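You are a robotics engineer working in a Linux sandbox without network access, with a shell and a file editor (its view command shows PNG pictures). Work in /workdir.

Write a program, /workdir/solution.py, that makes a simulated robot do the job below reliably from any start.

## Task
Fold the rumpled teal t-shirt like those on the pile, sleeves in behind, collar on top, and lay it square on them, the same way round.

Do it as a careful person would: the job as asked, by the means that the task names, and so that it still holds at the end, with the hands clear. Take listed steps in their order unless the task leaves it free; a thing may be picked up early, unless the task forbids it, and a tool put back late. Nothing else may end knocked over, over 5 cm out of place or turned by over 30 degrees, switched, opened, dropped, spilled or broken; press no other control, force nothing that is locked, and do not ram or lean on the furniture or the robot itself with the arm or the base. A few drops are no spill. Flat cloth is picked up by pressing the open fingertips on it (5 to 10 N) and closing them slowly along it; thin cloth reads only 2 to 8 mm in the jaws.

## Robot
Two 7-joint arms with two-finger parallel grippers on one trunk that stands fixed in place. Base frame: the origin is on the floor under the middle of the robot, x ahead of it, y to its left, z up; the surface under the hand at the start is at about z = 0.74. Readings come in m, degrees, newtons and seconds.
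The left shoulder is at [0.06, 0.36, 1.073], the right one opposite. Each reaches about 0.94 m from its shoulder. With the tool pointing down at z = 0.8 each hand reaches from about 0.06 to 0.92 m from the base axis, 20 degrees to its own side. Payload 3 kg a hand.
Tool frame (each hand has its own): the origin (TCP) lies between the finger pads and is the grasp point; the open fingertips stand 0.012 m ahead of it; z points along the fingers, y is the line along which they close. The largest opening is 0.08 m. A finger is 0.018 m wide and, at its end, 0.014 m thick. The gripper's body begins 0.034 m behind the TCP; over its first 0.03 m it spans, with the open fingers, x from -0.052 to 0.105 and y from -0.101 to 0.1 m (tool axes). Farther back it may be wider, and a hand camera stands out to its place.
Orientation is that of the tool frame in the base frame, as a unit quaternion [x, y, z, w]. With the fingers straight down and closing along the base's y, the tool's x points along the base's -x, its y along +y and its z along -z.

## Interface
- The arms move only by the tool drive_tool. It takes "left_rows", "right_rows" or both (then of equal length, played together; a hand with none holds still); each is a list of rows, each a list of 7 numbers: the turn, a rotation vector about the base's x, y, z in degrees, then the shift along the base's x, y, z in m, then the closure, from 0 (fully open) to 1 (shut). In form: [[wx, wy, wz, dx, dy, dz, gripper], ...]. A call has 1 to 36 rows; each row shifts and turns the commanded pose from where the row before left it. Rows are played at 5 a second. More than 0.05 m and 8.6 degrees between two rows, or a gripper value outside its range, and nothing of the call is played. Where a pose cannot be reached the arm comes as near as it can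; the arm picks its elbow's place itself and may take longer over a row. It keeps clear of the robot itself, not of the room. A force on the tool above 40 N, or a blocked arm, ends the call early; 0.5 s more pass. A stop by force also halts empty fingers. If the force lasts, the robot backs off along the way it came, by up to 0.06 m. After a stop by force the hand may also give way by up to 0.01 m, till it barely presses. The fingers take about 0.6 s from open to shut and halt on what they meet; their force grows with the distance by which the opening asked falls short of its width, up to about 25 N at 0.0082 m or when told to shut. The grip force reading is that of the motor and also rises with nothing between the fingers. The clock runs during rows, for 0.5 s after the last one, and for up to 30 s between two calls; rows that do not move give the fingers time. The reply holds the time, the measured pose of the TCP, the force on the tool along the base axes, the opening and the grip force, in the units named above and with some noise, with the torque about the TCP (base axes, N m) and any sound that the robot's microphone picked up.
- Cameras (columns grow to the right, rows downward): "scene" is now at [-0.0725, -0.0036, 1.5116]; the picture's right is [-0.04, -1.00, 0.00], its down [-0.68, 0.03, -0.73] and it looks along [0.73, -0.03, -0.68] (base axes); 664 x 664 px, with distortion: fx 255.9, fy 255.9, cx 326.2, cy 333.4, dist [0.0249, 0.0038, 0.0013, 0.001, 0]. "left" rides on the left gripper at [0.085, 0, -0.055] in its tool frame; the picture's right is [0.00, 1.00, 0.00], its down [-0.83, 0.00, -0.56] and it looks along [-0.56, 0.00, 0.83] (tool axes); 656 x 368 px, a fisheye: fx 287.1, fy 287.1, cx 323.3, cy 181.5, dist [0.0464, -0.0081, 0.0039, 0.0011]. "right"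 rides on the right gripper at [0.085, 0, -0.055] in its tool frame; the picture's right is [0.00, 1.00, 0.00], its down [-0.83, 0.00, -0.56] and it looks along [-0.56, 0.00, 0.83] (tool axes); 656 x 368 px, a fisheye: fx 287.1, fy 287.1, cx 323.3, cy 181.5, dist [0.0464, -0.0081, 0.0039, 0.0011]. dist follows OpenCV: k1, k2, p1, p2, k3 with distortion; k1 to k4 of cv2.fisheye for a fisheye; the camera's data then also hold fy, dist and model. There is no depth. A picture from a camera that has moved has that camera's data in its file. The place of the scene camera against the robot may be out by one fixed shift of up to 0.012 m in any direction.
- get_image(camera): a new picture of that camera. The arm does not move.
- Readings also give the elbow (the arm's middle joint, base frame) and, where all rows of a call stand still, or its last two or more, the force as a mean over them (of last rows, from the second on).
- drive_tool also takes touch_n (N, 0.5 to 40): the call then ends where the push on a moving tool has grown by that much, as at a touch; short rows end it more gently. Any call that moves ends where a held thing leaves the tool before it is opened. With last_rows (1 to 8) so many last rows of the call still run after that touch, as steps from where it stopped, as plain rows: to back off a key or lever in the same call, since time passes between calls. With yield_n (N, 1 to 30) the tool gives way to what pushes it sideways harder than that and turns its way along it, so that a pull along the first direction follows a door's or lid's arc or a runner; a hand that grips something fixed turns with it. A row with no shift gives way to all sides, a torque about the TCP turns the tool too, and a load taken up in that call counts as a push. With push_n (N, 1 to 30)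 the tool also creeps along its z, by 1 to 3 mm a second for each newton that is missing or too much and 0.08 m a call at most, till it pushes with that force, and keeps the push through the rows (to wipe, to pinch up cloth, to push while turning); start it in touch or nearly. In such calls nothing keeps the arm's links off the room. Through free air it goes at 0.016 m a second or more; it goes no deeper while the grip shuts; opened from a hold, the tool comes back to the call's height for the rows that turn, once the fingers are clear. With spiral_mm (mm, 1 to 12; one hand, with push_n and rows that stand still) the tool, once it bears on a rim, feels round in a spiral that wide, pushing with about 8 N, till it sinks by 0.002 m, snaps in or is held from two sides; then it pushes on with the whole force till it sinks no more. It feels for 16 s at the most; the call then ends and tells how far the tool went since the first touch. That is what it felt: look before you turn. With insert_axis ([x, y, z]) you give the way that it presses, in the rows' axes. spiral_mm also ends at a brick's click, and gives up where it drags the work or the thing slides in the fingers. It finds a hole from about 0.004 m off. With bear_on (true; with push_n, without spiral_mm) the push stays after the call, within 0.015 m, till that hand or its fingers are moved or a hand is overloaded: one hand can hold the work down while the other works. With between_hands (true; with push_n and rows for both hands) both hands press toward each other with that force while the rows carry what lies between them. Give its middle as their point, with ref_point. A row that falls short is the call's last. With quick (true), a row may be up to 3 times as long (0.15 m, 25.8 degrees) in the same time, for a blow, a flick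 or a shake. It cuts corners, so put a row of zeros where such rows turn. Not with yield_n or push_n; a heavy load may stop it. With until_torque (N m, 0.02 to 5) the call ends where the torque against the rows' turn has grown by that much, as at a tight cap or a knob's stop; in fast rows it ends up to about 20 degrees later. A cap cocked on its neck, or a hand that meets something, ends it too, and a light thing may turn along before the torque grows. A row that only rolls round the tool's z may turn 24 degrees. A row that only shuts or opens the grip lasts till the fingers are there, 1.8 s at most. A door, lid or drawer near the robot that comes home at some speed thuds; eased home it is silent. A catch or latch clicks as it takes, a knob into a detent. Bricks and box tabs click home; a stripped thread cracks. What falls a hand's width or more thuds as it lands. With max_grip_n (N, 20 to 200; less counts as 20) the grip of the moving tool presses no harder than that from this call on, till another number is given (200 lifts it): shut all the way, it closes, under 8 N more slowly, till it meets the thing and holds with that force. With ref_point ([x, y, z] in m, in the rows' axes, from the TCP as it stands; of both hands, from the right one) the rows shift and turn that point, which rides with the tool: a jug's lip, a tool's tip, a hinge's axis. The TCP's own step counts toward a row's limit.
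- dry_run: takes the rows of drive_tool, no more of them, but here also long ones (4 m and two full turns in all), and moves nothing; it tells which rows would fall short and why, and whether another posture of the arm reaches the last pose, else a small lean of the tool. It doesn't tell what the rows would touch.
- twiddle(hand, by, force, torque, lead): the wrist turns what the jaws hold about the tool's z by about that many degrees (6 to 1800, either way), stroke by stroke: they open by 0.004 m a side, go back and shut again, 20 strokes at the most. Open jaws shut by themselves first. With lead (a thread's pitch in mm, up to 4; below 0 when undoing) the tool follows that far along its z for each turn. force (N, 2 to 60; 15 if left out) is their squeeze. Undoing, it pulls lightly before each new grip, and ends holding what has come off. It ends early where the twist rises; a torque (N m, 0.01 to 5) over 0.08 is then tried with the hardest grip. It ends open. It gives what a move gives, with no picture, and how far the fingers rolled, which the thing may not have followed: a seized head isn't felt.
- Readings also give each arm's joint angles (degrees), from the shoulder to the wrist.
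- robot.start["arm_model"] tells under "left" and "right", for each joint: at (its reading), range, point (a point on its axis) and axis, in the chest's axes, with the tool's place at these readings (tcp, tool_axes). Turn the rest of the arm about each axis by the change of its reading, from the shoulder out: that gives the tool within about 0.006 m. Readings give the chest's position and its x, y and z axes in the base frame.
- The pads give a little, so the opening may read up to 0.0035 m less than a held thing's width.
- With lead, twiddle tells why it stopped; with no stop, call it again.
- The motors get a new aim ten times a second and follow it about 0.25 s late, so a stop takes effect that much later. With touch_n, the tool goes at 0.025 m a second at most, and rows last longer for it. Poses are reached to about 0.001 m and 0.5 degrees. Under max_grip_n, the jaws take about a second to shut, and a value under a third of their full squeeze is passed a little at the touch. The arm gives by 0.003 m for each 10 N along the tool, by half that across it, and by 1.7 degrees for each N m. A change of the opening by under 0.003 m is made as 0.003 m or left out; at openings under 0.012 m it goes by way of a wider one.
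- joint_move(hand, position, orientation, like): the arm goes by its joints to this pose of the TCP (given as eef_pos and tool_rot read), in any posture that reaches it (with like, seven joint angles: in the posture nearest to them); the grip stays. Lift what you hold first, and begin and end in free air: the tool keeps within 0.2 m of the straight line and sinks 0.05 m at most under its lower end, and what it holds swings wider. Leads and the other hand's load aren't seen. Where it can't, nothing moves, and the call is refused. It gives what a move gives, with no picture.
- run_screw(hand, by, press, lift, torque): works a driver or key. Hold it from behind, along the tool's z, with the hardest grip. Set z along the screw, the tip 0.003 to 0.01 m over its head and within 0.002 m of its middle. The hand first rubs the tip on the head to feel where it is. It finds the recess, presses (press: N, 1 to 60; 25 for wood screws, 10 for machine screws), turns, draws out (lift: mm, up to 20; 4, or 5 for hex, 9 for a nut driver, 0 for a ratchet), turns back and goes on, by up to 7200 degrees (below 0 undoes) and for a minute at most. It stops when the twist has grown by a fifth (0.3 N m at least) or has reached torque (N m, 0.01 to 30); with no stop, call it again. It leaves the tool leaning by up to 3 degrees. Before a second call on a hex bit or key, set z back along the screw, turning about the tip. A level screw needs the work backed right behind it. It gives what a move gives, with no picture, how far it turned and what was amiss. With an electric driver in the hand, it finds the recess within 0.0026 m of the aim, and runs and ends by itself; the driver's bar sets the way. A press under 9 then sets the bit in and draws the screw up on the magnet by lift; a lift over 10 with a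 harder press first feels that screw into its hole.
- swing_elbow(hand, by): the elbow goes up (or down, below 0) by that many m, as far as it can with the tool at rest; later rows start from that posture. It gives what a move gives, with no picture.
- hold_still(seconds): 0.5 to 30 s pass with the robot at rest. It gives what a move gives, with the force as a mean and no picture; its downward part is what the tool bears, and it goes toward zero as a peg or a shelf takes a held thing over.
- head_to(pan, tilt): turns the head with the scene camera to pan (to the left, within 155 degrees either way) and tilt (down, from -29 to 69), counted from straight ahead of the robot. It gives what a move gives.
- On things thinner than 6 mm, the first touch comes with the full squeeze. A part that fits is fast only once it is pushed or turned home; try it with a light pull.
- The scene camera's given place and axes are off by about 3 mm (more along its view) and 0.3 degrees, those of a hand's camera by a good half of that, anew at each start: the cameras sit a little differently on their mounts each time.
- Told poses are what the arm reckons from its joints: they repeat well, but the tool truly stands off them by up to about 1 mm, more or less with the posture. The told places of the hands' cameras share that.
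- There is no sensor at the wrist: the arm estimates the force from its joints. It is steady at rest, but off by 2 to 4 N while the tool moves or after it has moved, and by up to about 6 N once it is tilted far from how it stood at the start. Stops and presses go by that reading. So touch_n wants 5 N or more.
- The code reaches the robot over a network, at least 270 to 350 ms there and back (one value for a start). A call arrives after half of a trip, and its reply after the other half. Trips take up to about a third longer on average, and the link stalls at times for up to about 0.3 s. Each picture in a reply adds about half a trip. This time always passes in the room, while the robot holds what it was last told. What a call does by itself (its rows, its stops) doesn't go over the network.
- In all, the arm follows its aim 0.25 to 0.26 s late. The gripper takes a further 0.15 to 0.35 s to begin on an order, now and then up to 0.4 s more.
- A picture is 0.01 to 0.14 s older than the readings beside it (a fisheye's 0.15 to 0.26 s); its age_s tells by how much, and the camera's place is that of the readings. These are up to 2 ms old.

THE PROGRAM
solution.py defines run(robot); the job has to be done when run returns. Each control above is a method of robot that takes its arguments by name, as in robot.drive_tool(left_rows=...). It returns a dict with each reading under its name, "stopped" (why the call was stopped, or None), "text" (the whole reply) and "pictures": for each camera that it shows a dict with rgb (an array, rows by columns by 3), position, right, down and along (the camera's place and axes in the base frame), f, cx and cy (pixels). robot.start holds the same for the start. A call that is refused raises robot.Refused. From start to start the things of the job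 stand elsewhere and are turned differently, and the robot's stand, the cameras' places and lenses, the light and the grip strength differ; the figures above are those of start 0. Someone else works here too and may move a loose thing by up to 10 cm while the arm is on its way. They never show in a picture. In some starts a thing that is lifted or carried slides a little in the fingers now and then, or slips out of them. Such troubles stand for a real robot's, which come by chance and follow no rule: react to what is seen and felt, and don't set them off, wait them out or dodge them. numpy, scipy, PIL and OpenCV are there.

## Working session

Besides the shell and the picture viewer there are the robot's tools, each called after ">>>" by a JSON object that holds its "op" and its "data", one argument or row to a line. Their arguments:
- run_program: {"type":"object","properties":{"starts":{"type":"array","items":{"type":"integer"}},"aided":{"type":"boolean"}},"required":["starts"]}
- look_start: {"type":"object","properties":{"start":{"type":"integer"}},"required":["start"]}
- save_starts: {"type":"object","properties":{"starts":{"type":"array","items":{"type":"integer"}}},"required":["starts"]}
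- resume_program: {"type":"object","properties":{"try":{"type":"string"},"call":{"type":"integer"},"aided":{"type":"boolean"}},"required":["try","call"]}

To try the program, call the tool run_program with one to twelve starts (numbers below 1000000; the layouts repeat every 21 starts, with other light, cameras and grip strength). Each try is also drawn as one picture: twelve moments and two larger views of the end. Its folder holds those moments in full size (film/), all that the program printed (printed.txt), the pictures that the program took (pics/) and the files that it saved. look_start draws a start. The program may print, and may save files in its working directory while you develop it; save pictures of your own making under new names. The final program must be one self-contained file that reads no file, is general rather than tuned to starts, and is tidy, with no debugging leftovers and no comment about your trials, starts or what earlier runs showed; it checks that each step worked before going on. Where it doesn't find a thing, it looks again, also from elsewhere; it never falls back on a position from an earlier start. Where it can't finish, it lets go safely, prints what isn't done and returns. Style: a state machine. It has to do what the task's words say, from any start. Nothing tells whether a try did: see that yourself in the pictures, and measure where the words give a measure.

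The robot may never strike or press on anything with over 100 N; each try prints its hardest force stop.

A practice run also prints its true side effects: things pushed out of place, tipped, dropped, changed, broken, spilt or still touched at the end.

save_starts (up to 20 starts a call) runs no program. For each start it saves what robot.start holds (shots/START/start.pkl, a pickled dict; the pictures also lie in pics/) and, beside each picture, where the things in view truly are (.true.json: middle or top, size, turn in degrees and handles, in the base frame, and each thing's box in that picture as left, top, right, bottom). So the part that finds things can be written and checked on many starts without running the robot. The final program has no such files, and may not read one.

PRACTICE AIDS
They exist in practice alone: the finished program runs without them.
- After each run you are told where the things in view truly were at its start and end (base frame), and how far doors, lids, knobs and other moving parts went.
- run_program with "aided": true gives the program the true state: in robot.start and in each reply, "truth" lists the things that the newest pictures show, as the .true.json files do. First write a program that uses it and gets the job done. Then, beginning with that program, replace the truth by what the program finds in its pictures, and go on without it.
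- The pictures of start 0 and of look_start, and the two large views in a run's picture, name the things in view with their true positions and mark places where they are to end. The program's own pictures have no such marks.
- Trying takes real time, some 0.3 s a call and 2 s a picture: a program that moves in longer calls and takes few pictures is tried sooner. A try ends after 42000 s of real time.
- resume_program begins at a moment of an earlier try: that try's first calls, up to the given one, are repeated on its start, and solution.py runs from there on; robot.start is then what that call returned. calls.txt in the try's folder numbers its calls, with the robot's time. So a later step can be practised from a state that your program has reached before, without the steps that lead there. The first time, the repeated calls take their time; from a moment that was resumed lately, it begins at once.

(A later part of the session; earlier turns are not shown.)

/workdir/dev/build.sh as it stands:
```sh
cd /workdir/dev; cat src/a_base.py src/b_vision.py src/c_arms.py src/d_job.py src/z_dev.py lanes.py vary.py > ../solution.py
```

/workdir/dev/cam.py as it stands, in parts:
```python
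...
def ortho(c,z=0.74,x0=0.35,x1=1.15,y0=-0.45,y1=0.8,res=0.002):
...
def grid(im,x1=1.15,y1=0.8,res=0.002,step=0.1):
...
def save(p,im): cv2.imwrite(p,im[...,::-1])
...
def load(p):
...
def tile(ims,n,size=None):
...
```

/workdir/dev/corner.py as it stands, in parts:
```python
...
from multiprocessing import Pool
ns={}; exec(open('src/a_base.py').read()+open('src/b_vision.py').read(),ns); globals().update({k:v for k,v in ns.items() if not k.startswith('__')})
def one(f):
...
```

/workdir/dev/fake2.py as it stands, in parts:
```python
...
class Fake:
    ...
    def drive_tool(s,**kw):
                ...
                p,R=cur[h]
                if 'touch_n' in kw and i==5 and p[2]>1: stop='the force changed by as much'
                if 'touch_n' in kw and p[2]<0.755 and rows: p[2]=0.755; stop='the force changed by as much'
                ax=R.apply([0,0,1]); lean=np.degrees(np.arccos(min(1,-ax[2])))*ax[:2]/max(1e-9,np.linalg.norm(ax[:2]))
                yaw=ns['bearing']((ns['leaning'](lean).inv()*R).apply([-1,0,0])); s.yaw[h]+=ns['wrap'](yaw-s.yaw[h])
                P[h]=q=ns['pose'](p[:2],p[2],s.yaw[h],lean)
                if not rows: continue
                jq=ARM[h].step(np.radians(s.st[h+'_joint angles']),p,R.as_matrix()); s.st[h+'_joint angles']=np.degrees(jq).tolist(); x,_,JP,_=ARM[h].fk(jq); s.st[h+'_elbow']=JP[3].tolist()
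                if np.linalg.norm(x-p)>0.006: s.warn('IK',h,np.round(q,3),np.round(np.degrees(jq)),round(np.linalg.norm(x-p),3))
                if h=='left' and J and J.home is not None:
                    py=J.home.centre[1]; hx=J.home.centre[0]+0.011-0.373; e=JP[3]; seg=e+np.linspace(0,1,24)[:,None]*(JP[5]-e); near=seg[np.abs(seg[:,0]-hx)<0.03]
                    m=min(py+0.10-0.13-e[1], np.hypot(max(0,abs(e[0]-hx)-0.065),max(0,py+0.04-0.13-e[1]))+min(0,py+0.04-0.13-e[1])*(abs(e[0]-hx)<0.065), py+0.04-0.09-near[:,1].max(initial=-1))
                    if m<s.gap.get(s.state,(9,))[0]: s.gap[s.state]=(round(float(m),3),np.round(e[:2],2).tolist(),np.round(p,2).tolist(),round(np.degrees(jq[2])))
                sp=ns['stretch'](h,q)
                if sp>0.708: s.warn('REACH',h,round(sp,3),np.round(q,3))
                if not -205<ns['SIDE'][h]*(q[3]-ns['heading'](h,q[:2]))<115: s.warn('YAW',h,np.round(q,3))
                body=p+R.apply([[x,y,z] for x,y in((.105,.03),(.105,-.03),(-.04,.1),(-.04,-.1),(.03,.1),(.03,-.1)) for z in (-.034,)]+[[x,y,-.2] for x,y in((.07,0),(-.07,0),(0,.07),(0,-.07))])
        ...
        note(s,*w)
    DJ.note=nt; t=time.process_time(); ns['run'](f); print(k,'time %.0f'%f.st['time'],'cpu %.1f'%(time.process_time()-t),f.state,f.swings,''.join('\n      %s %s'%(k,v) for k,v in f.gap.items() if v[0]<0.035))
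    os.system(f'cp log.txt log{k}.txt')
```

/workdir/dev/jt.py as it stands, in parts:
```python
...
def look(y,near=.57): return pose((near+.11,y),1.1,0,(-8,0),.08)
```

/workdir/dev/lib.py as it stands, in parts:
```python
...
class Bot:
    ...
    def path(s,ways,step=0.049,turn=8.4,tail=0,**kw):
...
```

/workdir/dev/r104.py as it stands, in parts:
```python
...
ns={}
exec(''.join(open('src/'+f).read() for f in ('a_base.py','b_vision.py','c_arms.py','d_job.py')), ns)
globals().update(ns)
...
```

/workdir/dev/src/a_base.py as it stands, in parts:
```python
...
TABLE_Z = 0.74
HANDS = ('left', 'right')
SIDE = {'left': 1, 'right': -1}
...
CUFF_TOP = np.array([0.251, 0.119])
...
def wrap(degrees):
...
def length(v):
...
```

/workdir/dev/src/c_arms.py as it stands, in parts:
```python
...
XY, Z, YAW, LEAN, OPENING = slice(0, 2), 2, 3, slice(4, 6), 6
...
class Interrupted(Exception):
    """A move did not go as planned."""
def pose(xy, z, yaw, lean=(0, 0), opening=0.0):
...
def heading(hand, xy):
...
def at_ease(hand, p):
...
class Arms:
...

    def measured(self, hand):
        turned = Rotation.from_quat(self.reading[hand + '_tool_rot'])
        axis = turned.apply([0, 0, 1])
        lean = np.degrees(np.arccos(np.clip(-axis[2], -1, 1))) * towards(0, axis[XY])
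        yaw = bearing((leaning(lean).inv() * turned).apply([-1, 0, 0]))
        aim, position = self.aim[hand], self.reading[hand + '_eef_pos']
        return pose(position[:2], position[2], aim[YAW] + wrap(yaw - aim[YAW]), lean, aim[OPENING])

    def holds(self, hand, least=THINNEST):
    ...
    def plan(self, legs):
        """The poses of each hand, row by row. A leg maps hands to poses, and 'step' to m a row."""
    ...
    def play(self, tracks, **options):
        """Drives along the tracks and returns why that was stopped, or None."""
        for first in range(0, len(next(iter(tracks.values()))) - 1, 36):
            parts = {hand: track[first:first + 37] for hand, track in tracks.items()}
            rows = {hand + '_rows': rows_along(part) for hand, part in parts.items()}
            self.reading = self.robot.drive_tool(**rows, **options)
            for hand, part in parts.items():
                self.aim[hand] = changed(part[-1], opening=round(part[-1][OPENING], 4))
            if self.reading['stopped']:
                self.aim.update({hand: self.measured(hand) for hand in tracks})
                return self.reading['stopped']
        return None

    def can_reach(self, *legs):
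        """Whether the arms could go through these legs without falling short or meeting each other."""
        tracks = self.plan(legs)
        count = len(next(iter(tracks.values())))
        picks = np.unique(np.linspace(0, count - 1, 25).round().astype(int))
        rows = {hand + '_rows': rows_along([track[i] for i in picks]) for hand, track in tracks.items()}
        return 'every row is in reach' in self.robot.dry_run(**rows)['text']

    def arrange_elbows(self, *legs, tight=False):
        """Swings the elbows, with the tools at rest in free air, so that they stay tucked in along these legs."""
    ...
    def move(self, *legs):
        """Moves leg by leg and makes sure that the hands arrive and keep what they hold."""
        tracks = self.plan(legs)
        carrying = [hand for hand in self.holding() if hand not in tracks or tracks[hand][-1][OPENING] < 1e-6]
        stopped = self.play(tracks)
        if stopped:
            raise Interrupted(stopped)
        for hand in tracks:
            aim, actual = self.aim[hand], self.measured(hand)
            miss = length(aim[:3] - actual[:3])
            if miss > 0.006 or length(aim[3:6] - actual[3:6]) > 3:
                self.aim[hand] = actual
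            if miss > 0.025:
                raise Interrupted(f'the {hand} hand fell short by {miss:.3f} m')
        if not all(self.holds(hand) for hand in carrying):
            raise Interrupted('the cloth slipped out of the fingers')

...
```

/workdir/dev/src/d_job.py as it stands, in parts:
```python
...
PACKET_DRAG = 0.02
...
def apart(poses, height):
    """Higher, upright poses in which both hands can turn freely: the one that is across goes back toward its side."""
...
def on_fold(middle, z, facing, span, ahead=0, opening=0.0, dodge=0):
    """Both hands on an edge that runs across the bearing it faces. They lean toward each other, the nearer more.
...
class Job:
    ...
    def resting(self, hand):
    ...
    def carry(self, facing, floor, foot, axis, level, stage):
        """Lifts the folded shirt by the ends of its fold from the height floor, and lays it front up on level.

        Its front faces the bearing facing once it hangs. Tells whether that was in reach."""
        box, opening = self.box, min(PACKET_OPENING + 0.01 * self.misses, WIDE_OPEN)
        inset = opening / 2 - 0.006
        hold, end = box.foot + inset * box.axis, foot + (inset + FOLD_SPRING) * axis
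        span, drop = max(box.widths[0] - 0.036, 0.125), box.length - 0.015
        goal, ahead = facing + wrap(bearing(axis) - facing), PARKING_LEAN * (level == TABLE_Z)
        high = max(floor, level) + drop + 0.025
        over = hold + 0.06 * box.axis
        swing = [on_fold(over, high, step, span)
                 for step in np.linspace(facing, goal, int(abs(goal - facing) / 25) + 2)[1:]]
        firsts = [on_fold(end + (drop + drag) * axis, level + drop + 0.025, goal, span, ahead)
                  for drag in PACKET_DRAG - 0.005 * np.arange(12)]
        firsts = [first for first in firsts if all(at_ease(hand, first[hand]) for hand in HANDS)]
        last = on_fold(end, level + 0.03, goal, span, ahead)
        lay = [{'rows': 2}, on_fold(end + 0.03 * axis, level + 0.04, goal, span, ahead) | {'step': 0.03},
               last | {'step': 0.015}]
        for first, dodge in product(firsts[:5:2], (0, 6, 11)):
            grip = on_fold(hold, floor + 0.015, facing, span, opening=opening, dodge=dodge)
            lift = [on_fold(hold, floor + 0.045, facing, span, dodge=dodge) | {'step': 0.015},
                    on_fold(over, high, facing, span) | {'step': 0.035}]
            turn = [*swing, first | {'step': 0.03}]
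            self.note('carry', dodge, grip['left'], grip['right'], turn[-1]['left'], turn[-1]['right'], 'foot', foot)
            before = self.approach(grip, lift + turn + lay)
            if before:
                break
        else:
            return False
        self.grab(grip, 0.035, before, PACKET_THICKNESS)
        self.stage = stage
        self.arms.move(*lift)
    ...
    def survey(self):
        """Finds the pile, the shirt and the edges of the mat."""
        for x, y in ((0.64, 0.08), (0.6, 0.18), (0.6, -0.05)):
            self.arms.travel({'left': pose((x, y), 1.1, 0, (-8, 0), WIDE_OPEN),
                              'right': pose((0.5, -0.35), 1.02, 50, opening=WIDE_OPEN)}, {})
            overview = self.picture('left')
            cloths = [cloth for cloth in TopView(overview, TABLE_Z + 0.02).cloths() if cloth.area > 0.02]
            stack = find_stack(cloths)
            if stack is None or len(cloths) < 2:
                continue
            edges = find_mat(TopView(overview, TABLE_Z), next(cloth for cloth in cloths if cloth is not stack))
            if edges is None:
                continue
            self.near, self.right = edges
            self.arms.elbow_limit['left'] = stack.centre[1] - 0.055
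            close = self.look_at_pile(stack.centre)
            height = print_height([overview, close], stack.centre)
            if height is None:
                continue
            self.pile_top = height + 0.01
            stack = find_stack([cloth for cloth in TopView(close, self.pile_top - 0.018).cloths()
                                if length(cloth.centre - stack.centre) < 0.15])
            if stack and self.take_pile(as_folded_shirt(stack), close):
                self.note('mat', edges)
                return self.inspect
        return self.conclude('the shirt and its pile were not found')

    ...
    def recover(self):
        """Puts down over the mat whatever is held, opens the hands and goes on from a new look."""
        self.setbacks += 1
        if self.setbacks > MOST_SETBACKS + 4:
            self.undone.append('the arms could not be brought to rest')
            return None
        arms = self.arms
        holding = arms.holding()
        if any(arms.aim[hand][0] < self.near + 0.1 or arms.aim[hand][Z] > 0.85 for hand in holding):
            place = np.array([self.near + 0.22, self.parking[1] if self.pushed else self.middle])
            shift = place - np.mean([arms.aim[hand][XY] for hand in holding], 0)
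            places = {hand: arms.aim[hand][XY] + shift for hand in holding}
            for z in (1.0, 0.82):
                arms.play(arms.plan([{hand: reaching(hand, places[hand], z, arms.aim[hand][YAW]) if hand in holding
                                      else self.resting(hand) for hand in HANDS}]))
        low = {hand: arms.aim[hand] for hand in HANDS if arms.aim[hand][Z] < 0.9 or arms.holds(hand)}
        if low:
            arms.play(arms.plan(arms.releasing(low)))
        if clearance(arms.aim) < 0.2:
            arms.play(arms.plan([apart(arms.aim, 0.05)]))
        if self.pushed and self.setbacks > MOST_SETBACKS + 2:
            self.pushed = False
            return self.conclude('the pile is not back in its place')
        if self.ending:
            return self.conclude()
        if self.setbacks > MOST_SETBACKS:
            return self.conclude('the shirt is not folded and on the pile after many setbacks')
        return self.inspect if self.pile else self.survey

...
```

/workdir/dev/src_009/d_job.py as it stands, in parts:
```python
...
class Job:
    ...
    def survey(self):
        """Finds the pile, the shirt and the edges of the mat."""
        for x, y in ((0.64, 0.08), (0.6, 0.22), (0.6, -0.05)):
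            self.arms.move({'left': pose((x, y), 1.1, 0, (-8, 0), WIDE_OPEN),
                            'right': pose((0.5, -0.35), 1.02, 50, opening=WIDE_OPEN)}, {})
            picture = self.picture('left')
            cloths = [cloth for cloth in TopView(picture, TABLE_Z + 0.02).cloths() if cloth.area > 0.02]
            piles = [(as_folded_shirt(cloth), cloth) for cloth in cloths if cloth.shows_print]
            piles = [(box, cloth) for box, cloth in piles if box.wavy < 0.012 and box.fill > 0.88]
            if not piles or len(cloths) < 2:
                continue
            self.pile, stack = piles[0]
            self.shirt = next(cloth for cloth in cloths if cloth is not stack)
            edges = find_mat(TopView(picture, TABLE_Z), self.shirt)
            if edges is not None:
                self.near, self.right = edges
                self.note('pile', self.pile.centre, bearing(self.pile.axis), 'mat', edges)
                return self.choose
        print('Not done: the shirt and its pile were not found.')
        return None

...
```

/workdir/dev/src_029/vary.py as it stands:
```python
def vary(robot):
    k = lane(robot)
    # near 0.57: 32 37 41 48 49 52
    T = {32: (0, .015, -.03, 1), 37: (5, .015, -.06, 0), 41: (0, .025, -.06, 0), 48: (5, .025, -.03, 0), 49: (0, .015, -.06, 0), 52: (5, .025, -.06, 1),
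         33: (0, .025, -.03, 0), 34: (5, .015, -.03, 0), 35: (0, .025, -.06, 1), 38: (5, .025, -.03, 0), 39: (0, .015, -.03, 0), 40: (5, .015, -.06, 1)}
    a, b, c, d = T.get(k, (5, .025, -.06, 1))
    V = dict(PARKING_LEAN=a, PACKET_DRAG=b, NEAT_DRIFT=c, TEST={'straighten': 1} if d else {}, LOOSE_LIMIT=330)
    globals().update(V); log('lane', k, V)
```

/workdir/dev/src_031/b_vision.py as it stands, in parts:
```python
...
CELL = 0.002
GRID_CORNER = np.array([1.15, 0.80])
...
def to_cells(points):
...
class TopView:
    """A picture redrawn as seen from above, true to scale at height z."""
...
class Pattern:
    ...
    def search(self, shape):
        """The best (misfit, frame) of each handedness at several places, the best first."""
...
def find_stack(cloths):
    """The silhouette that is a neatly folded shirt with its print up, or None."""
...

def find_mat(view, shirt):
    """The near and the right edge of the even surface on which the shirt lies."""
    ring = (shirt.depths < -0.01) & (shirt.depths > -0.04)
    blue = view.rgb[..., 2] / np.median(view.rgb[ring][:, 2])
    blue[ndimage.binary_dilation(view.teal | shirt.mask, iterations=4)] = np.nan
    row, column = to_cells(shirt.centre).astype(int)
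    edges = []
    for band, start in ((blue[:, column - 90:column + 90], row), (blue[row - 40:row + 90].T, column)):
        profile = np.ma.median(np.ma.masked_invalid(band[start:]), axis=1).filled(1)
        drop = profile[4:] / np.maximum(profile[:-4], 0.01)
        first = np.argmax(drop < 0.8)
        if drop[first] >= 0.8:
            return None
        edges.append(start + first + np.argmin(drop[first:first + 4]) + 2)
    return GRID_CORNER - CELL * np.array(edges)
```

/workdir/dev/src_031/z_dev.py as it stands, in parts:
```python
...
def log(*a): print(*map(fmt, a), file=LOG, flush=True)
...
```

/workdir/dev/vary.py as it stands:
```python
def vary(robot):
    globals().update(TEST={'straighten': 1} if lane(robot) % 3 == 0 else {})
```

View /workdir/dev/o.png

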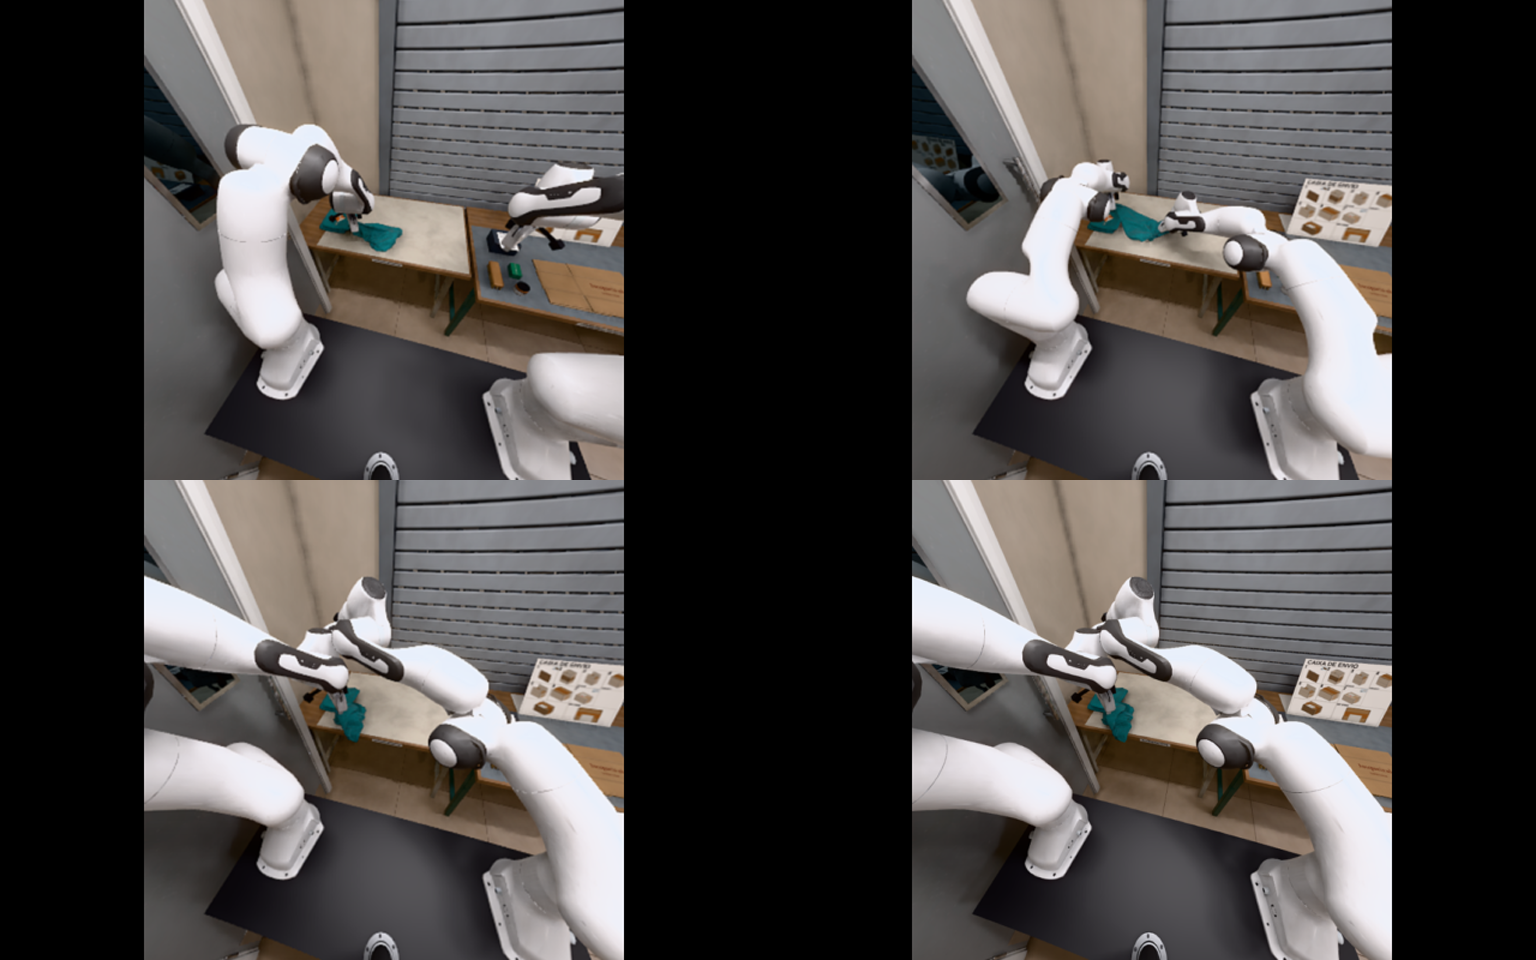

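```bash
cd /workdir/dev; python3 - <<'E'
def sub(f,a,b):
    s=open('src/'+f).read(); assert s.count(a)==1,(f,a,s.count(a)); open('src/'+f,'w').write(s.replace(a,b))

# --- mat edges
s=open('src/b_vision.py').read()
i=s.index('def find_mat(')
s=s[:i]+'''def first_drop(band):
    """How many rows into a band of brightness it turns suddenly darker, or None. Gaps in it count as even."""
    profile = np.ma.median(np.ma.masked_invalid(band), axis=1)
    drop = (profile[4:] / np.ma.maximum(profile[:-4], 0.01)).filled(1)
    first = np.argmax(drop < 0.8)
    return first + np.argmin(drop[first:first + 4]) + 2 if drop[first] < 0.8 else None


def find_mat(view, shirt, stack):
    """The near and the right edge of the even surface that has room for the spread shirt beside the stack, or None."""
    blue = view.rgb[..., 2] / 255
    blue[ndimage.binary_dilation(view.teal | shirt.mask, iterations=4)] = np.nan
    row, column = to_cells([stack.centre[0], shirt.centre[1]]).astype(int)
    nearer = first_drop(blue[row:, column - 120:column + 120])
    if nearer is None or nearer * CELL < 0.1:
        return None
    rightward = first_drop(blue[row - 50:row + nearer - 10, column:].T)
    if rightward is None:
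        return None
    near, right = GRID_CORNER - CELL * np.array([row + nearer, column + rightward])
    return (near, right) if stack.outline[:, 1].min() - right > 2 * CUFF_TOP[0] else None

'''
open('src/b_vision.py','w').write(s)
sub('d_job.py','''            edges = find_mat(TopView(overview, TABLE_Z), next(cloth for cloth in cloths if cloth is not stack))
''','''            shirt = next(cloth for cloth in cloths if cloth is not stack)
            edges = find_mat(TopView(overview, TABLE_Z), shirt, stack)
''')

# --- aims follow the readings for both hands
sub('c_arms.py','''        """Drives along the tracks and returns why that was stopped, or None."""
''','''        """Drives along the tracks and returns why the hands did not arrive, or None."""
''')
sub('c_arms.py','''                return self.reading['stopped']
        return None
''','''                return self.reading['stopped']
        shortfall = None
        for hand in tracks:
            aim, actual = self.aim[hand], self.measured(hand)
            miss = length(aim[:3] - actual[:3])
            if miss > 0.006 or length(aim[3:6] - actual[3:6]) > 3:
                self.aim[hand] = actual
            if miss > 0.025:
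                shortfall = f'the {hand} hand fell short by {miss:.3f} m'
        return shortfall
''')
sub('c_arms.py','''        stopped = self.play(tracks)
        if stopped:
            raise Interrupted(stopped)
        for hand in tracks:
            aim, actual = self.aim[hand], self.measured(hand)
            miss = length(aim[:3] - actual[:3])
            if miss > 0.006 or length(aim[3:6] - actual[3:6]) > 3:
                self.aim[hand] = actual
            if miss > 0.025:
                raise Interrupted(f'the {hand} hand fell short by {miss:.3f} m')
''','''        trouble = self.play(tracks)
        if trouble:
            raise Interrupted(trouble)
''')
sub('c_arms.py','''    def measured(self, hand):
        turned''','''    def measured(self, hand):
        """The pose that a hand has. Its last joint tells how far round the yaw is wound."""
        turned''')
sub('c_arms.py','''        aim, position = self.aim[hand], self.reading[hand + '_eef_pos']
        return pose(position[:2], position[2], aim[YAW] + wrap(yaw - aim[YAW]), lean, aim[OPENING])
''','''        position = np.asarray(self.reading[hand + '_eef_pos'])
        wound = heading(hand, position[XY]) + SIDE[hand] * self.reading[hand + '_joint angles'][6]
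        return pose(position[XY], position[Z], wound + wrap(yaw - wound), lean, self.aim[hand][OPENING])
''')

# --- hang as far out as the arms reach
sub('d_job.py','''        Its front faces the bearing facing once it hangs. Tells whether that was in reach."""
''','''        Its front faces the bearing facing once it hangs. The collar is set down beyond its place and dragged back;
        where the arms do not reach that far, it is let straight down. Tells whether all of that was in reach."""
''')
sub('d_job.py','''        firsts = [on_fold(end + (drop + drag) * axis, level + drop + 0.025, goal, span, ahead)
                  for drag in PACKET_DRAG - 0.005 * np.arange(12)]
        firsts = [first for first in firsts if all(at_ease(hand, first[hand]) for hand in HANDS)]
        last = on_fold(end, level + 0.03, goal, span, ahead)
        lay = [{'rows': 2}, on_fold(end + 0.03 * axis, level + 0.04, goal, span, ahead) | {'step': 0.03},
               last | {'step': 0.015}]
        for first, dodge in product(firsts[:5:2], (0, 6, 11)):
''','''
        def laying(beyond, height):
            return on_fold(end + beyond * axis, level + height, goal, span, ahead)

        drags = [drag for drag in PACKET_DRAG - 0.005 * np.arange(24)
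                 if all(at_ease(hand, p) for hand, p in laying(drop + drag, drop + 0.025).items())]
        last = laying(0, 0.03)
        for drag, dodge in product(drags[:5:2], (0, 6, 11)):
''')
sub('d_job.py','''            turn = [*swing, first | {'step': 0.03}]
''','''            turn = [*swing, laying(drop + drag, drop + 0.025) | {'step': 0.03}]
            lay = [laying(drop + drag, drop + np.clip(0.045 + drag, 0, 0.025)) | {'rows': 2},
                   laying(0.03, 0.04) | {'step': 0.03}, last | {'step': 0.015}]
''')

# --- recovery takes the arms back one after the other
sub('d_job.py','''        """Puts down over the mat whatever is held, opens the hands and goes on from a new look."""
''','''        """Puts down over the mat whatever is held, takes the hands back one by one and goes on from a new look."""
''')
sub('d_job.py','''            arms.play(arms.plan([apart(arms.aim, 0.05)]))
''','''            arms.play(arms.plan([apart(arms.aim, 0.05)]))
        for hand in sorted(HANDS, key=lambda hand: SIDE[hand] * arms.aim[hand][1]) if self.home else ():
            arms.arrange_elbows({hand: self.resting(hand)})
            arms.play(arms.plan([{hand: self.resting(hand)}]))
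''')
E
cat > mat.py <<'E'
import sys, glob, json, re, numpy as np, cv2
sys.path.insert(0,'/workdir/dev')
import cam
ns={}
exec(open('src/a_base.py').read()+open('src/b_vision.py').read(), ns)
globals().update(ns)
rng=np.random.default_rng(0); res=[]; seen=set()
for j in sorted(glob.glob('/workdir/runs/*/pics/00[1-6]_left.json')):
    c=json.load(open(j))
    if np.linalg.norm(np.array(c['position'])-[0.563,0.08,1.166])>0.06: continue
    k=int(re.search(r'start(\d+)',j).group(1))
    if (k,round(c['position'][0],2)) in seen: continue
    seen.add((k,round(c['position'][0],2)))
    c0=cam.load(j[:-5]+'.png')
    for g,n in ((1,0),(0.6,4),(1.3,4)):
        c=dict(c0); c['rgb']=np.clip(c0['rgb']*g+rng.normal(0,n+1e-9,c0['rgb'].shape),0,255).astype(np.uint8)
        cloths=[x for x in TopView(c,TABLE_Z+0.02).cloths() if x.area>0.02]
        st=find_stack(cloths)
        if st is None or len(cloths)<2: print(j,g,'no stack',len(cloths)); continue
        sh=next(x for x in cloths if x is not st)
        e=find_mat(TopView(c,TABLE_Z),sh,st)
        if e is None: print(j,g,'NONE'); continue
        true=np.array([min((0.751,0.801),key=lambda v:abs(v-st.centre[0]))-0.23,min((0.437,0.487,0.537),key=lambda v:abs(v-st.centre[1]))-0.76])
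        res.append(e-true)
        if np.abs(e-true).max()>0.009: print(j,g,np.round(e-true,3))
res=np.array(res); print(len(seen),len(res),res.mean(0),res.min(0),res.max(0))
E
python3 mat.py
```

```text
/workdir/runs/027_start12/pics/002_left.json 1 NONE
65 194 [ 2.37113402e-04 -1.03092784e-05] [-0.005 -0.005] [0.003 0.005]
```

```bash
cd /workdir/dev; cat > /tmp/a.py <<'E'
import sys; sys.path.insert(0,'/workdir/dev')
import cam, numpy as np
np.set_printoptions(suppress=True,precision=2,linewidth=200)
ns={}
exec(open('src/a_base.py').read()+open('src/b_vision.py').read(), ns)
globals().update(ns)
c=cam.load('/workdir/runs/027_start12/pics/002_left.png')
cloths=[x for x in TopView(c,TABLE_Z+0.02).cloths() if x.area>0.02]
stack=find_stack(cloths); shirt=next(x for x in cloths if x is not stack); view=TopView(c,TABLE_Z)
blue = view.rgb[..., 2] / 255
blue[ndimage.binary_dilation(view.teal | shirt.mask, iterations=4)] = np.nan
row, column = to_cells([stack.centre[0], shirt.centre[1]]).astype(int)
nearer = first_drop(blue[row:, column - 120:column + 120]); print(nearer)
b=blue[row - 50:row + nearer - 10, column:].T
print(first_drop(b)); print(np.ma.median(np.ma.masked_invalid(b),axis=1).filled(0)[:170]); print(np.isfinite(b).sum(1)[:80])
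im=(np.nan_to_num(blue)*255).astype(np.uint8)
cam.save('o.png',cam.tile([cam.grid(cam.ortho(c)),np.dstack([im]*3)],2))
E
python3 /tmp/a.py
```

```text
112
41
[0.45 0.45 0.45 0.45 0.45 0.45 0.45 0.45 0.45 0.45 0.45 0.45 0.47 0.5  0.51 0.51 0.51 0.53 0.53 0.54 0.54 0.55 0.56 0.56 0.56 0.57 0.58 0.57 0.58 0.58 0.58 0.58 0.58 0.59 0.59 0.6  0.6  0.6  0.59
 0.59 0.58 0.59 0.58 0.47 0.49 0.51 0.52 0.53 0.54 0.55 0.55 0.54 0.54 0.55 0.56 0.58 0.59 0.6  0.6  0.61 0.62 0.63 0.63 0.64 0.64 0.65 0.65 0.65 0.65 0.65 0.65 0.65 0.65 0.64 0.64 0.64 0.64 0.64
 0.64 0.64 0.64 0.64 0.64 0.64 0.63 0.63 0.63 0.63 0.63 0.63 0.63 0.63 0.63 0.64 0.64 0.64 0.64 0.63 0.63 0.64 0.64 0.64 0.64 0.65 0.65 0.65 0.65 0.65 0.65 0.65 0.65 0.65 0.65 0.65 0.65 0.66 0.66
 0.66 0.67 0.67 0.67 0.67 0.67 0.67 0.67 0.67 0.67 0.67 0.67 0.67 0.67 0.67 0.67 0.67 0.67 0.67 0.67 0.67 0.67 0.67 0.67 0.67 0.67 0.67 0.67 0.67 0.66 0.66 0.66 0.66 0.66 0.65 0.65 0.65 0.65 0.65
 0.65 0.65 0.65 0.65 0.65 0.65 0.65 0.65 0.65 0.65 0.65 0.65 0.64 0.64]
[ 36  34  33  33  33  32  31  32  31  31  31  31  32  32  33  33  34  33  34  34  34  34  34  35  35  35  35  37  37  38  39  40  41  42  44  45  47  49  51  53  56  58  61  81  83  85  87  91  98
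 105 113 124 137 149 152 152 152 152 152 152 152 152 152 152 152 152 152 152 152 152 152 152 152 152 152 152 152 152 152 152]
```

View /workdir/dev/o.png

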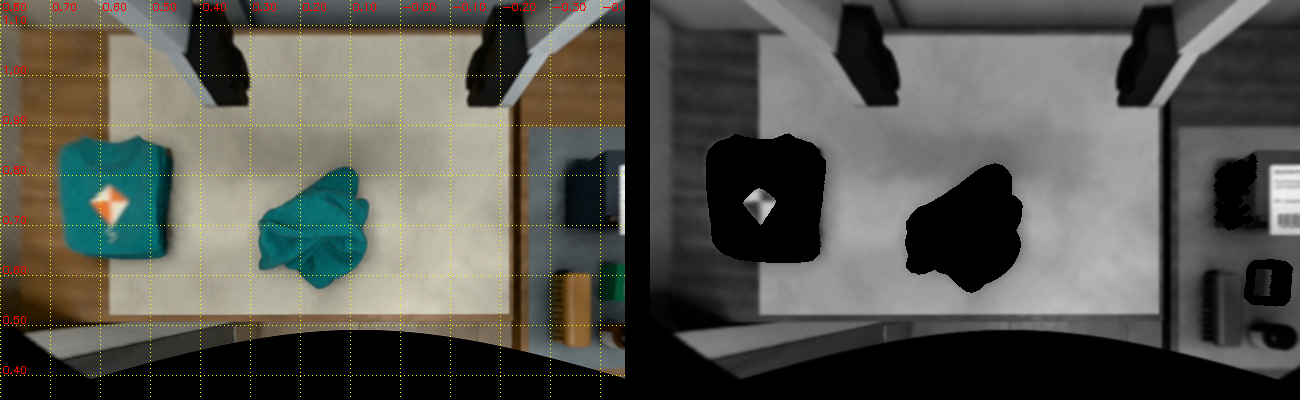

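```bash
cd /workdir/dev; python3 - <<'E'
def sub(f,a,b):
    s=open('src/'+f).read(); assert s.count(a)==1,(f,a,s.count(a)); open('src/'+f,'w').write(s.replace(a,b))
sub('b_vision.py','''    """How many rows into a band of brightness it turns suddenly darker, or None. Gaps in it count as even."""
    profile = np.ma.median(np.ma.masked_invalid(band), axis=1)
    drop = (profile[4:] / np.ma.maximum(profile[:-4], 0.01)).filled(1)
''','''    """After how many rows most of a band of brightness turns suddenly darker, or None. Gaps in it are left out."""
    ratios = np.ma.masked_invalid(band[4:] / np.maximum(band[:-4], 1))
    drop = np.where(ratios.count(1) > 20, np.ma.median(ratios, axis=1).filled(1), 1)
''')
sub('b_vision.py','''    blue = view.rgb[..., 2] / 255
''','''    blue = view.rgb[..., 2].copy()
''')
E
sed -i 's/if (k,round(c\[.position.\]\[0\],2)) in seen: continue/if (k,j[14:17]) in seen: continue/; s/seen.add((k,round(c\[.position.\]\[0\],2)))/seen.add((k,j[14:17]))/' mat.py; python3 mat.py
```

```text
170 510 [ 0.0004     -0.00060392] [-0.005 -0.005] [0.003 0.005]
```

```bash
cd /workdir/dev; python3 - <<'E'
import pickle,numpy as np
s=pickle.load(open('/workdir/shots/0/start.pkl','rb'))
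for h in ('left','right'): print(h,s['arm_model'][h]['range'],s['arm_model'][h]['at'])
E
grep -h -A3 "^try" /workdir/runs/030_start4*/log.txt | cut -c1-260 | head -40
```

```text
left [[-164.0, 164.0], [-99.0, 99.0], [-164.0, 164.0], [6.0, 174.0], [-164.0, 164.0], [-33.0, 179.0], [-209.0, 119.0]] [0.45, -11.3, 4.3, 140.93, 1.05, 50.38, 3.92]
right [[-164.0, 164.0], [-99.0, 99.0], [-164.0, 164.0], [6.0, 174.0], [-164.0, 164.0], [-33.0, 179.0], [-209.0, 119.0]] [16.47, -1.87, 7.71, 122.22, 0.29, 59.71, 24.0]
try -3.055 right True [0.843,0.3,0.755,-130.557,9.103,10.637,0.035] [0.592,0.136,0.755,49.443,12.354,14.436,0.035] 0.2095
   c33 t=83.4 r=2501 l[0.843,0.3,0.775] F[0,1,-1] w34.9 r[0.592,0.136,0.777] F[-1,-1,0] w35.2 q [12,-30,47,-108] [7,-9,15,-2] ey 0.35   
   c34 t=85.4 r=2566 l[0.843,0.3,0.754] F[0,1,0] w34.9 r[0.592,0.136,0.776] F[0,-1,-1] w35.2 q [11,-30,46,-108] [7,-9,15,-2] ey 0.35  TOUCH 
   c35 t=87.4 r=2627 l[0.843,0.3,0.754] F[0,1,-1] w34.9 r[0.592,0.136,0.758] F[0,-1,4] w35.2 q [11,-30,46,-108] [7,-9,14,-2] ey 0.35  TOUCH 
--
try -75.41 right False [0.672,0.228,0.755,-99.292,-0.0,-0.0,0.035] [0.547,-0.07,0.755,80.708,0.0,0.0,0.035] 0.3185
   c45 t=113.1 r=3365 l[0.672,0.229,0.777] F[0,0,-2] w34.7 r[0.546,-0.07,0.777] F[0,0,0] w34.7 q [11,-14,33,-78] [11,-14,26,-40] ey 0.34   
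   c46 t=115.2 r=3417 l[0.672,0.228,0.755] F[0,0,0] w34.7 r[0.546,-0.07,0.778] F[-1,1,0] w34.7 q [10,-14,31,-78] [11,-14,26,-40] ey 0.34  TOUCH 
   c47 t=117.2 r=3492 l[0.672,0.228,0.755] F[0,0,-1] w34.7 r[0.546,-0.07,0.756] F[1,1,2] w34.7 q [11,-14,31,-78] [10,-15,24,-40] ey 0.34  TOUCH 
--
try -76.64 right False [0.656,0.232,0.755,-96.849,-0.0,-0.0,0.035] [0.541,-0.071,0.755,83.151,0.0,0.0,0.035] 0.3202
   c57 t=144.9 r=4213 l[0.655,0.232,0.777] F[0,1,0] w34.7 r[0.541,-0.071,0.775] F[0,0,1] w34.8 q [12,-14,31,-76] [12,-14,26,-42] ey 0.34   
   c58 t=147.1 r=4258 l[0.655,0.232,0.755] F[0,0,-1] w34.7 r[0.541,-0.071,0.775] F[0,0,1] w34.8 q [11,-15,29,-75] [12,-14,26,-42] ey 0.34  TOUCH 
   c59 t=149.1 r=4329 l[0.655,0.233,0.755] F[-1,0,-1] w34.7 r[0.541,-0.071,0.755] F[2,1,2] w34.9 q [11,-15,29,-75] [11,-15,24,-41] ey 0.34  TOUCH 
--
try [0.642,0.222,0.755,-93.615,-0.0,-0.0,0.035] [0.546,-0.091,0.755,86.385,0.0,0.0,0.035] 0.3265
   c69 t=175.4 r=5006 l[0.64,0.222,0.777] F[0,1,-1] w34.9 r[0.547,-0.092,0.777] F[0,1,0] w34.8 q [12,-15,30,-70] [11,-14,25,-47] ey 0.34   
   c70 t=177.4 r=5047 l[0.641,0.223,0.755] F[0,0,0] w35.1 r[0.547,-0.092,0.777] F[0,1,-1] w34.8 q [12,-16,28,-69] [11,-14,25,-47] ey 0.34  TOUCH 
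   c71 t=179.4 r=5119 l[0.641,0.222,0.756] F[-1,0,-1] w35.1 r[0.547,-0.092,0.756] F[2,0,1] w34.8 q [12,-16,28,-69] [10,-15,23,-46] ey 0.34  TOUCH 
--
try 15.74 right True [0.848,0.272,0.755,-135.096,9.916,9.883,0.035] [0.593,0.132,0.755,44.904,13.457,13.413,0.035] 0.1932
   c25 t=61.7 r=1755 l[0.848,0.272,0.776] F[1,2,-1] w35.1 r[0.591,0.132,0.776] F[0,-1,-1] w35.1 q [12,-29,47,-111] [3,-4,15,0] ey 0.34   
   c26 t=63.7 r=1810 l[0.848,0.272,0.757] F[0,3,1] w35.1 r[0.591,0.132,0.776] F[0,-1,-1] w35.1 q [11,-29,46,-111] [3,-4,15,0] ey 0.34  TOUCH 
   c27 t=65.7 r=1874 l[0.848,0.272,0.758] F[1,2,1] w35.1 r[0.592,0.133,0.758] F[1,-1,0] w35.1 q [11,-29,46,-111] [2,-4,14,0] ey 0.34  TOUCH 
--
try -73.76 right False [0.712,0.227,0.755,-98.885,-0.0,-0.0,0.035] [0.597,-0.069,0.755,81.115,0.0,0.0,0.035] 0.3129
   c37 t=92.5 r=2632 l[0.711,0.226,0.776] F[0,1,0] w35.1 r[0.598,-0.07,0.776] F[-1,0,0] w35.1 q [10,-12,38,-80] [6,-7,31,-48] ey 0.34   
   c38 t=94.6 r=2678 l[0.712,0.227,0.755] F[0,2,0] w35.1 r[0.598,-0.07,0.776] F[-1,0,-1] w35.1 q [10,-12,36,-80] [6,-7,31,-48] ey 0.33  TOUCH 
   c39 t=96.6 r=2754 l[0.712,0.227,0.755] F[0,1,0] w35.1 r[0.598,-0.069,0.756] F[-1,-2,1] w35.1 q [10,-12,36,-80] [5,-7,29,-48] ey 0.34  TOUCH 
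--
try -77.3 right False [0.683,0.215,0.755,-90.571,-0.0,-0.0,0.035] [0.6,-0.093,0.755,89.429,0.0,0.0,0.035] 0.3189
   c49 t=123.3 r=3495 l[0.682,0.214,0.777] F[-1,0,-1] w35.1 r[0.601,-0.094,0.776] F[0,0,-1] w35.1 q [10,-12,34,-70] [3,-5,29,-60] ey 0.33   
   c50 t=125.4 r=3534 l[0.682,0.214,0.755] F[1,0,0] w35.1 r[0.601,-0.094,0.776] F[0,0,0] w35.1 q [10,-12,32,-69] [3,-5,29,-60] ey 0.33  TOUCH 
   c51 t=127.5 r=3608 l[0.682,0.214,0.756] F[1,1,-1] w35.1 r[0.601,-0.094,0.756] F[1,-2,1] w35.1 q [10,-12,32,-69] [3,-5,28,-60] ey 0.33  TOUCH 
--
try [0.682,0.216,0.755,-92.098,-0.0,-0.0,0.035] [0.598,-0.099,0.755,87.902,0.0,0.0,0.035] 0.326
   c61 t=154.3 r=4283 l[0.681,0.217,0.777] F[-1,0,0] w34.8 r[0.598,-0.098,0.777] F[-1,0,0] w35.1 q [10,-12,34,-71] [1,-1,29,-61] ey 0.33   
   c62 t=156.5 r=4330 l[0.682,0.217,0.755] F[0,1,1] w34.8 r[0.597,-0.099,0.777] F[-1,-1,-1] w35.1 q [10,-13,33,-71] [1,-1,29,-61] ey 0.33  TOUCH 
   c63 t=158.6 r=4409 l[0.68,0.216,0.756] F[-1,1,1] w34.8 r[0.598,-0.098,0.756] F[0,-1,2] w35.1 q [10,-13,33,-71] [1,-1,27,-61] ey 0.33  TOUCH 
--
```

```bash
cd /workdir/dev; python3 - <<'E'
import glob,re,numpy as np
Q=[]
for f in glob.glob('/workdir/runs/0[23]*/log.txt'):
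    for l in open(f):
        m=re.search(r' q (\[[-\d,]+\]) (\[[-\d,]+\])',l)
        if m:
            a,b=eval(m.group(1)),eval(m.group(2))
            if len(a)==4: Q.append(a+b)
Q=np.array(Q); print(len(Q)); print(np.percentile(Q,[0,0.1,1,50,99,99.9,100],axis=0).round())
E
sed -i "s/^                if np.linalg.norm(x-p)>0.006: s.warn('IK'/                s.wind=max(getattr(s,'wind',0),abs(ns['heading'](h,p[:2])+ns['SIDE'][h]*np.degrees(jq[6])-s.yaw[h]))\n&/; s/print(k,'time %.0f'%f.st\['time'\],/print(k,'wind %.0f'%f.wind,'time %.0f'%f.st['time'],/" fake2.py
echo "def vary(robot): pass" > vary.py; sh build.sh; python3 fake2.py /workdir/solution.py 0 1 2 3 4 5 6 7 8 9 10 2>&1 | cut -c1-260
```

```text
6098
[[ -69.  -53.  -13. -170.  -53.  -55.  -11. -160.]
 [ -56.  -47.  -12. -169.  -53.  -37.    2. -153.]
 [ -53.  -39.  -10. -165.  -35.  -27.   11. -148.]
 [   1.   -1.   49.  -62.    3.   -2.   48.  -48.]
 [  23.   38.   93.   72.   25.   42.   88.   65.]
 [  36.   51.   96.   85.   35.   49.   90.   68.]
 [  52.   58.  102.   89.   59.   52.   92.  109.]]
   0 fold_in_half CLOSE  0.089 [ 0.6  -0.12  0.84  0.   30.    0.    0.  ] [  0.73  -0.12   0.84 180.   -10.    -0.     0.  ]
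   0 return_pile PILE left [   0.649    0.098    0.757 -100.023    4.525   25.603    0.   ]
The shirt lies folded on the pile.
0 wind 42 time 272 cpu 11.0 finish [('survey', 'l', -9), ('fold_near_side', 'l', 1), ('fold_in_half', 'l', -18), ('fetch_pile', 'l', -11), ('fetch_pile', 'l', -49), ('fetch_pile', 'l', 4), ('return_pile', 'l', -10)] 
      fetch_pile (0.012, [0.39, 0.38], [0.81, 0.6, 0.76], -43)
      return_pile (0.034, [0.34, 0.37], [0.78, 0.45, 1.05], -16)
   1 fold_in_half CLOSE  0.093 [ 0.56 -0.12  0.84  0.   30.   -0.    0.  ] [  0.7   -0.12   0.84 180.   -10.    -0.     0.  ]
   1 return_pile PILE left [  0.639   0.149   0.757 -97.442   3.368  25.781   0.   ]
The shirt lies folded on the pile.
1 wind 59 time 344 cpu 11.6 finish [('fold_far_side', 'l', 0), ('turn_over', 'r', -21), ('fetch_pile', 'l', -52), ('fetch_pile', 'l', 4)] 
      fetch_pile (0.016, [0.32, 0.43], [0.76, 0.51, 0.89], 10)
   2 fold_in_half CLOSE  0.068 [   0.7     0.19    0.84 -180.    -10.     -0.      0.  ] [ 0.56  0.19  0.84 -0.   30.    0.    0.  ]
   2 return_pile PILE left [  0.633   0.092   0.757 -99.39    4.242  25.652   0.   ]
The shirt lies folded on the pile.
2 wind 42 time 273 cpu 10.4 finish [('survey', 'l', -28), ('take_tip', 'l', 1), ('take_side', 'l', -8), ('fold_in_half', 'r', -49), ('inspect', 'l', 0), ('fetch_pile', 'l', -22), ('fetch_pile', 'l', -52), ('fetch_pile', 'l', -5), ('return_pile', 'l', -26)] 
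      trail (0.023, [0.0, 0.38], [0.42, 0.28, 1.0], -5)
      spread (0.023, [0.32, 0.33], [0.68, 0.26, 0.79], 3)
      take_side (0.019, [0.37, 0.33], [0.82, 0.25, 0.83], 8)
      fold_far_side (0.019, [0.37, 0.33], [0.82, 0.25, 0.83], 8)
      fold_in_half (0.021, [0.34, 0.33], [0.7, 0.23, 0.8], 8)
      fetch_pile (0.018, [0.32, 0.33], [0.76, 0.41, 0.89], -17)
      lay_on_pile (0.013, [0.32, 0.34], [0.8, 0.22, 0.99], 2)
      finish (0.014, [0.09, 0.39], [0.5, 0.28, 1.0], -32)
   3 fold_in_half CLOSE  0.101 [   0.7     0.24    0.84 -180.     -7.5    -0.      0.  ] [ 0.56  0.18  0.84 -0.   22.5  -0.    0.  ]
   3 return_pile PILE left [  0.64    0.134   0.757 -95.235   2.369  25.851   0.   ]
The shirt lies folded on the pile.
3 wind 45 time 303 cpu 11.3 finish [('fold_in_half', 'r', -49), ('inspect', 'l', 0), ('fetch_pile', 'l', 0), ('fetch_pile', 'l', -52), ('fetch_pile', 'l', 4), ('check_lay', 'r', 0)] 
      fold_in_half (0.034, [0.3, 0.42], [0.7, 0.29, 0.88], 34)
      fetch_pile (0.028, [0.32, 0.42], [0.76, 0.51, 0.89], 5)
   4 fold_in_half CLOSE  0.093 [ 0.56 -0.12  0.84  0.   30.    0.    0.  ] [  0.7   -0.12   0.84 180.   -10.    -0.     0.  ]
   4 return_pile PILE left [  0.638   0.147   0.757 -97.208   3.262  25.795   0.   ]
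The shirt lies folded on the pile.
4 wind 53 time 262 cpu 9.2 finish [('fold_in_half', 'l', -29), ('fetch_pile', 'l', -52), ('fetch_pile', 'l', 4)] 
      fetch_pile (0.023, [0.32, 0.42], [0.76, 0.51, 0.89], 6)
   5 fold_in_half CLOSE  0.093 [ 0.56 -0.12  0.84  0.   30.   -0.    0.  ] [  0.7   -0.12   0.84 180.   -10.    -0.     0.  ]
   5 return_pile PILE left [  0.64    0.085   0.757 -94.954   2.242  25.861   0.   ]
The shirt lies folded on the pile.
5 wind 59 time 350 cpu 11.7 finish [('survey', 'l', 1), ('fold_in_half', 'l', -28), ('turn_over', 'r', -21), ('fetch_pile', 'l', -18), ('fetch_pile', 'l', -52), ('fetch_pile', 'l', 4)] 
      fetch_pile (0.025, [0.32, 0.37], [0.76, 0.46, 0.89], -7)
      return_pile (0.032, [0.29, 0.38], [0.73, 0.46, 1.05], -7)
   6 fold_in_half CLOSE  0.101 [   0.73    0.24    0.84 -180.     -7.5    -0.      0.  ] [ 0.6   0.18  0.84 -0.   22.5   0.    0.  ]
The shirt lies folded on the pile.
6 wind 46 time 277 cpu 12.5 finish [('fold_in_half', 'r', -45), ('fetch_pile', 'l', -49), ('fetch_pile', 'l', 4)] 
   7 fold_in_half CLOSE  0.065 [   0.73    0.19    0.84 -180.    -10.      0.      0.  ] [ 0.6   0.19  0.84  0.   30.    0.    0.  ]
   7 return_pile PILE left [   0.663    0.095    0.757 -100.983    4.953   25.524    0.   ]
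The shirt lies folded on the pile.
7 wind 49 time 295 cpu 11.8 finish [('survey', 'l', -46), ('take_tip', 'l', 1), ('trail', 'l', 0), ('fold_in_half', 'l', -25), ('fold_in_half', 'r', -45), ('fetch_pile', 'l', -49), ('fetch_pile', 'l', -4), ('lay_on_pile', 'l', -34), ('return_pile', 'l', -31)] 
      trail (0.029, [0.38, 0.32], [0.85, 0.27, 0.8], -3)
      spread (0.027, [0.36, 0.32], [0.85, 0.27, 0.9], -3)
      take_side (0.02, [0.37, 0.33], [0.83, 0.25, 0.83], 7)
      fold_far_side (0.02, [0.37, 0.33], [0.83, 0.25, 0.83], 7)
      fetch_pile (-0.004, [0.39, 0.35], [0.81, 0.56, 0.76], -44)
      return_pile (0.034, [0.34, 0.33], [0.78, 0.41, 1.05], -40)
   8 fold_in_half CLOSE  0.092 [ 0.56 -0.12  0.84  0.   30.   -0.    0.  ] [  0.7   -0.12   0.84 180.   -10.    -0.     0.  ]
   8 return_pile PILE left [  0.633   0.093   0.757 -99.56    4.318  25.639   0.   ]
The shirt lies folded on the pile.
8 wind 46 time 274 cpu 9.9 finish [('survey', 'l', -28), ('take_tip', 'l', 1), ('fold_far_side', 'l', 9), ('fold_in_half', 'l', -27), ('turn_over', 'l', 1), ('fetch_pile', 'l', -22), ('fetch_pile', 'l', -52), ('fetch_pile', 'l', -5), ('lay_on_pile', 'l', -22),
      inspect (0.032, [0.08, 0.37], [0.5, 0.28, 1.0], -13)
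      trail (0.018, [0.0, 0.38], [0.42, 0.28, 1.0], -5)
      spread (0.017, [0.32, 0.33], [0.68, 0.26, 0.79], 3)
      fold_far_side (0.024, [0.32, 0.32], [0.72, 0.2, 0.84], 8)
      turn_over (0.022, [0.32, 0.32], [0.7, 0.12, 0.88], 23)
      fetch_pile (0.015, [0.32, 0.33], [0.76, 0.41, 0.89], -17)
      lay_on_pile (0.02, [0.34, 0.32], [0.84, 0.22, 1.03], -6)
      finish (0.01, [0.09, 0.39], [0.5, 0.28, 1.0], -31)
   9 fold_in_half CLOSE  0.092 [ 0.56 -0.12  0.84  0.   30.    0.    0.  ] [  0.7   -0.12   0.84 180.   -10.    -0.     0.  ]
   9 return_pile PILE left [  0.632   0.093   0.757 -99.892   4.467  25.613   0.   ]
The shirt lies folded on the pile.
9 wind 86 time 361 cpu 13.5 finish [('survey', 'l', -28), ('take_tip', 'l', 1), ('spread', 'l', 0), ('fold_far_side', 'l', 9), ('fold_in_half', 'l', -27), ('turn_over', 'l', 1), ('fetch_pile', 'l', -22), ('fetch_pile', 'l', -52), ('fetch_pile', 'l', -5), ('lay
      trail (0.016, [0.38, 0.33], [0.82, 0.27, 0.8], 4)
      spread (0.014, [0.36, 0.33], [0.82, 0.27, 0.9], 4)
      fold_far_side (0.028, [0.32, 0.32], [0.72, 0.2, 0.84], 8)
      turn_over (0.025, [0.32, 0.32], [0.7, 0.12, 0.88], 23)
      fetch_pile (0.017, [0.32, 0.33], [0.76, 0.41, 0.89], -17)
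      lay_on_pile (0.023, [0.34, 0.32], [0.84, 0.22, 1.03], -6)
      finish (0.012, [0.09, 0.39], [0.5, 0.28, 1.0], -32)
   10 fold_in_half CLOSE  0.065 [   0.73    0.19    0.84 -180.    -10.     -0.      0.  ] [ 0.6   0.19  0.84  0.   30.    0.    0.  ]
The shirt lies folded on the pile.
10 wind 41 time 272 cpu 14.5 finish [('survey', 'l', -46), ('take_tip', 'l', 1), ('spread', 'l', 0), ('fold_in_half', 'r', -45), ('fetch_pile', 'l', -49), ('fetch_pile', 'l', -4), ('lay_on_pile', 'l', -34), ('return_pile', 'l', -31)] 
      take_side (0.021, [0.37, 0.33], [0.82, 0.25, 0.83], 6)
      fold_far_side (0.021, [0.37, 0.33], [0.82, 0.25, 0.83], 7)
      fold_in_half (0.028, [0.35, 0.32], [0.73, 0.23, 0.8], 7)
      fetch_pile (-0.003, [0.39, 0.35], [0.81, 0.56, 0.76], -44)
```

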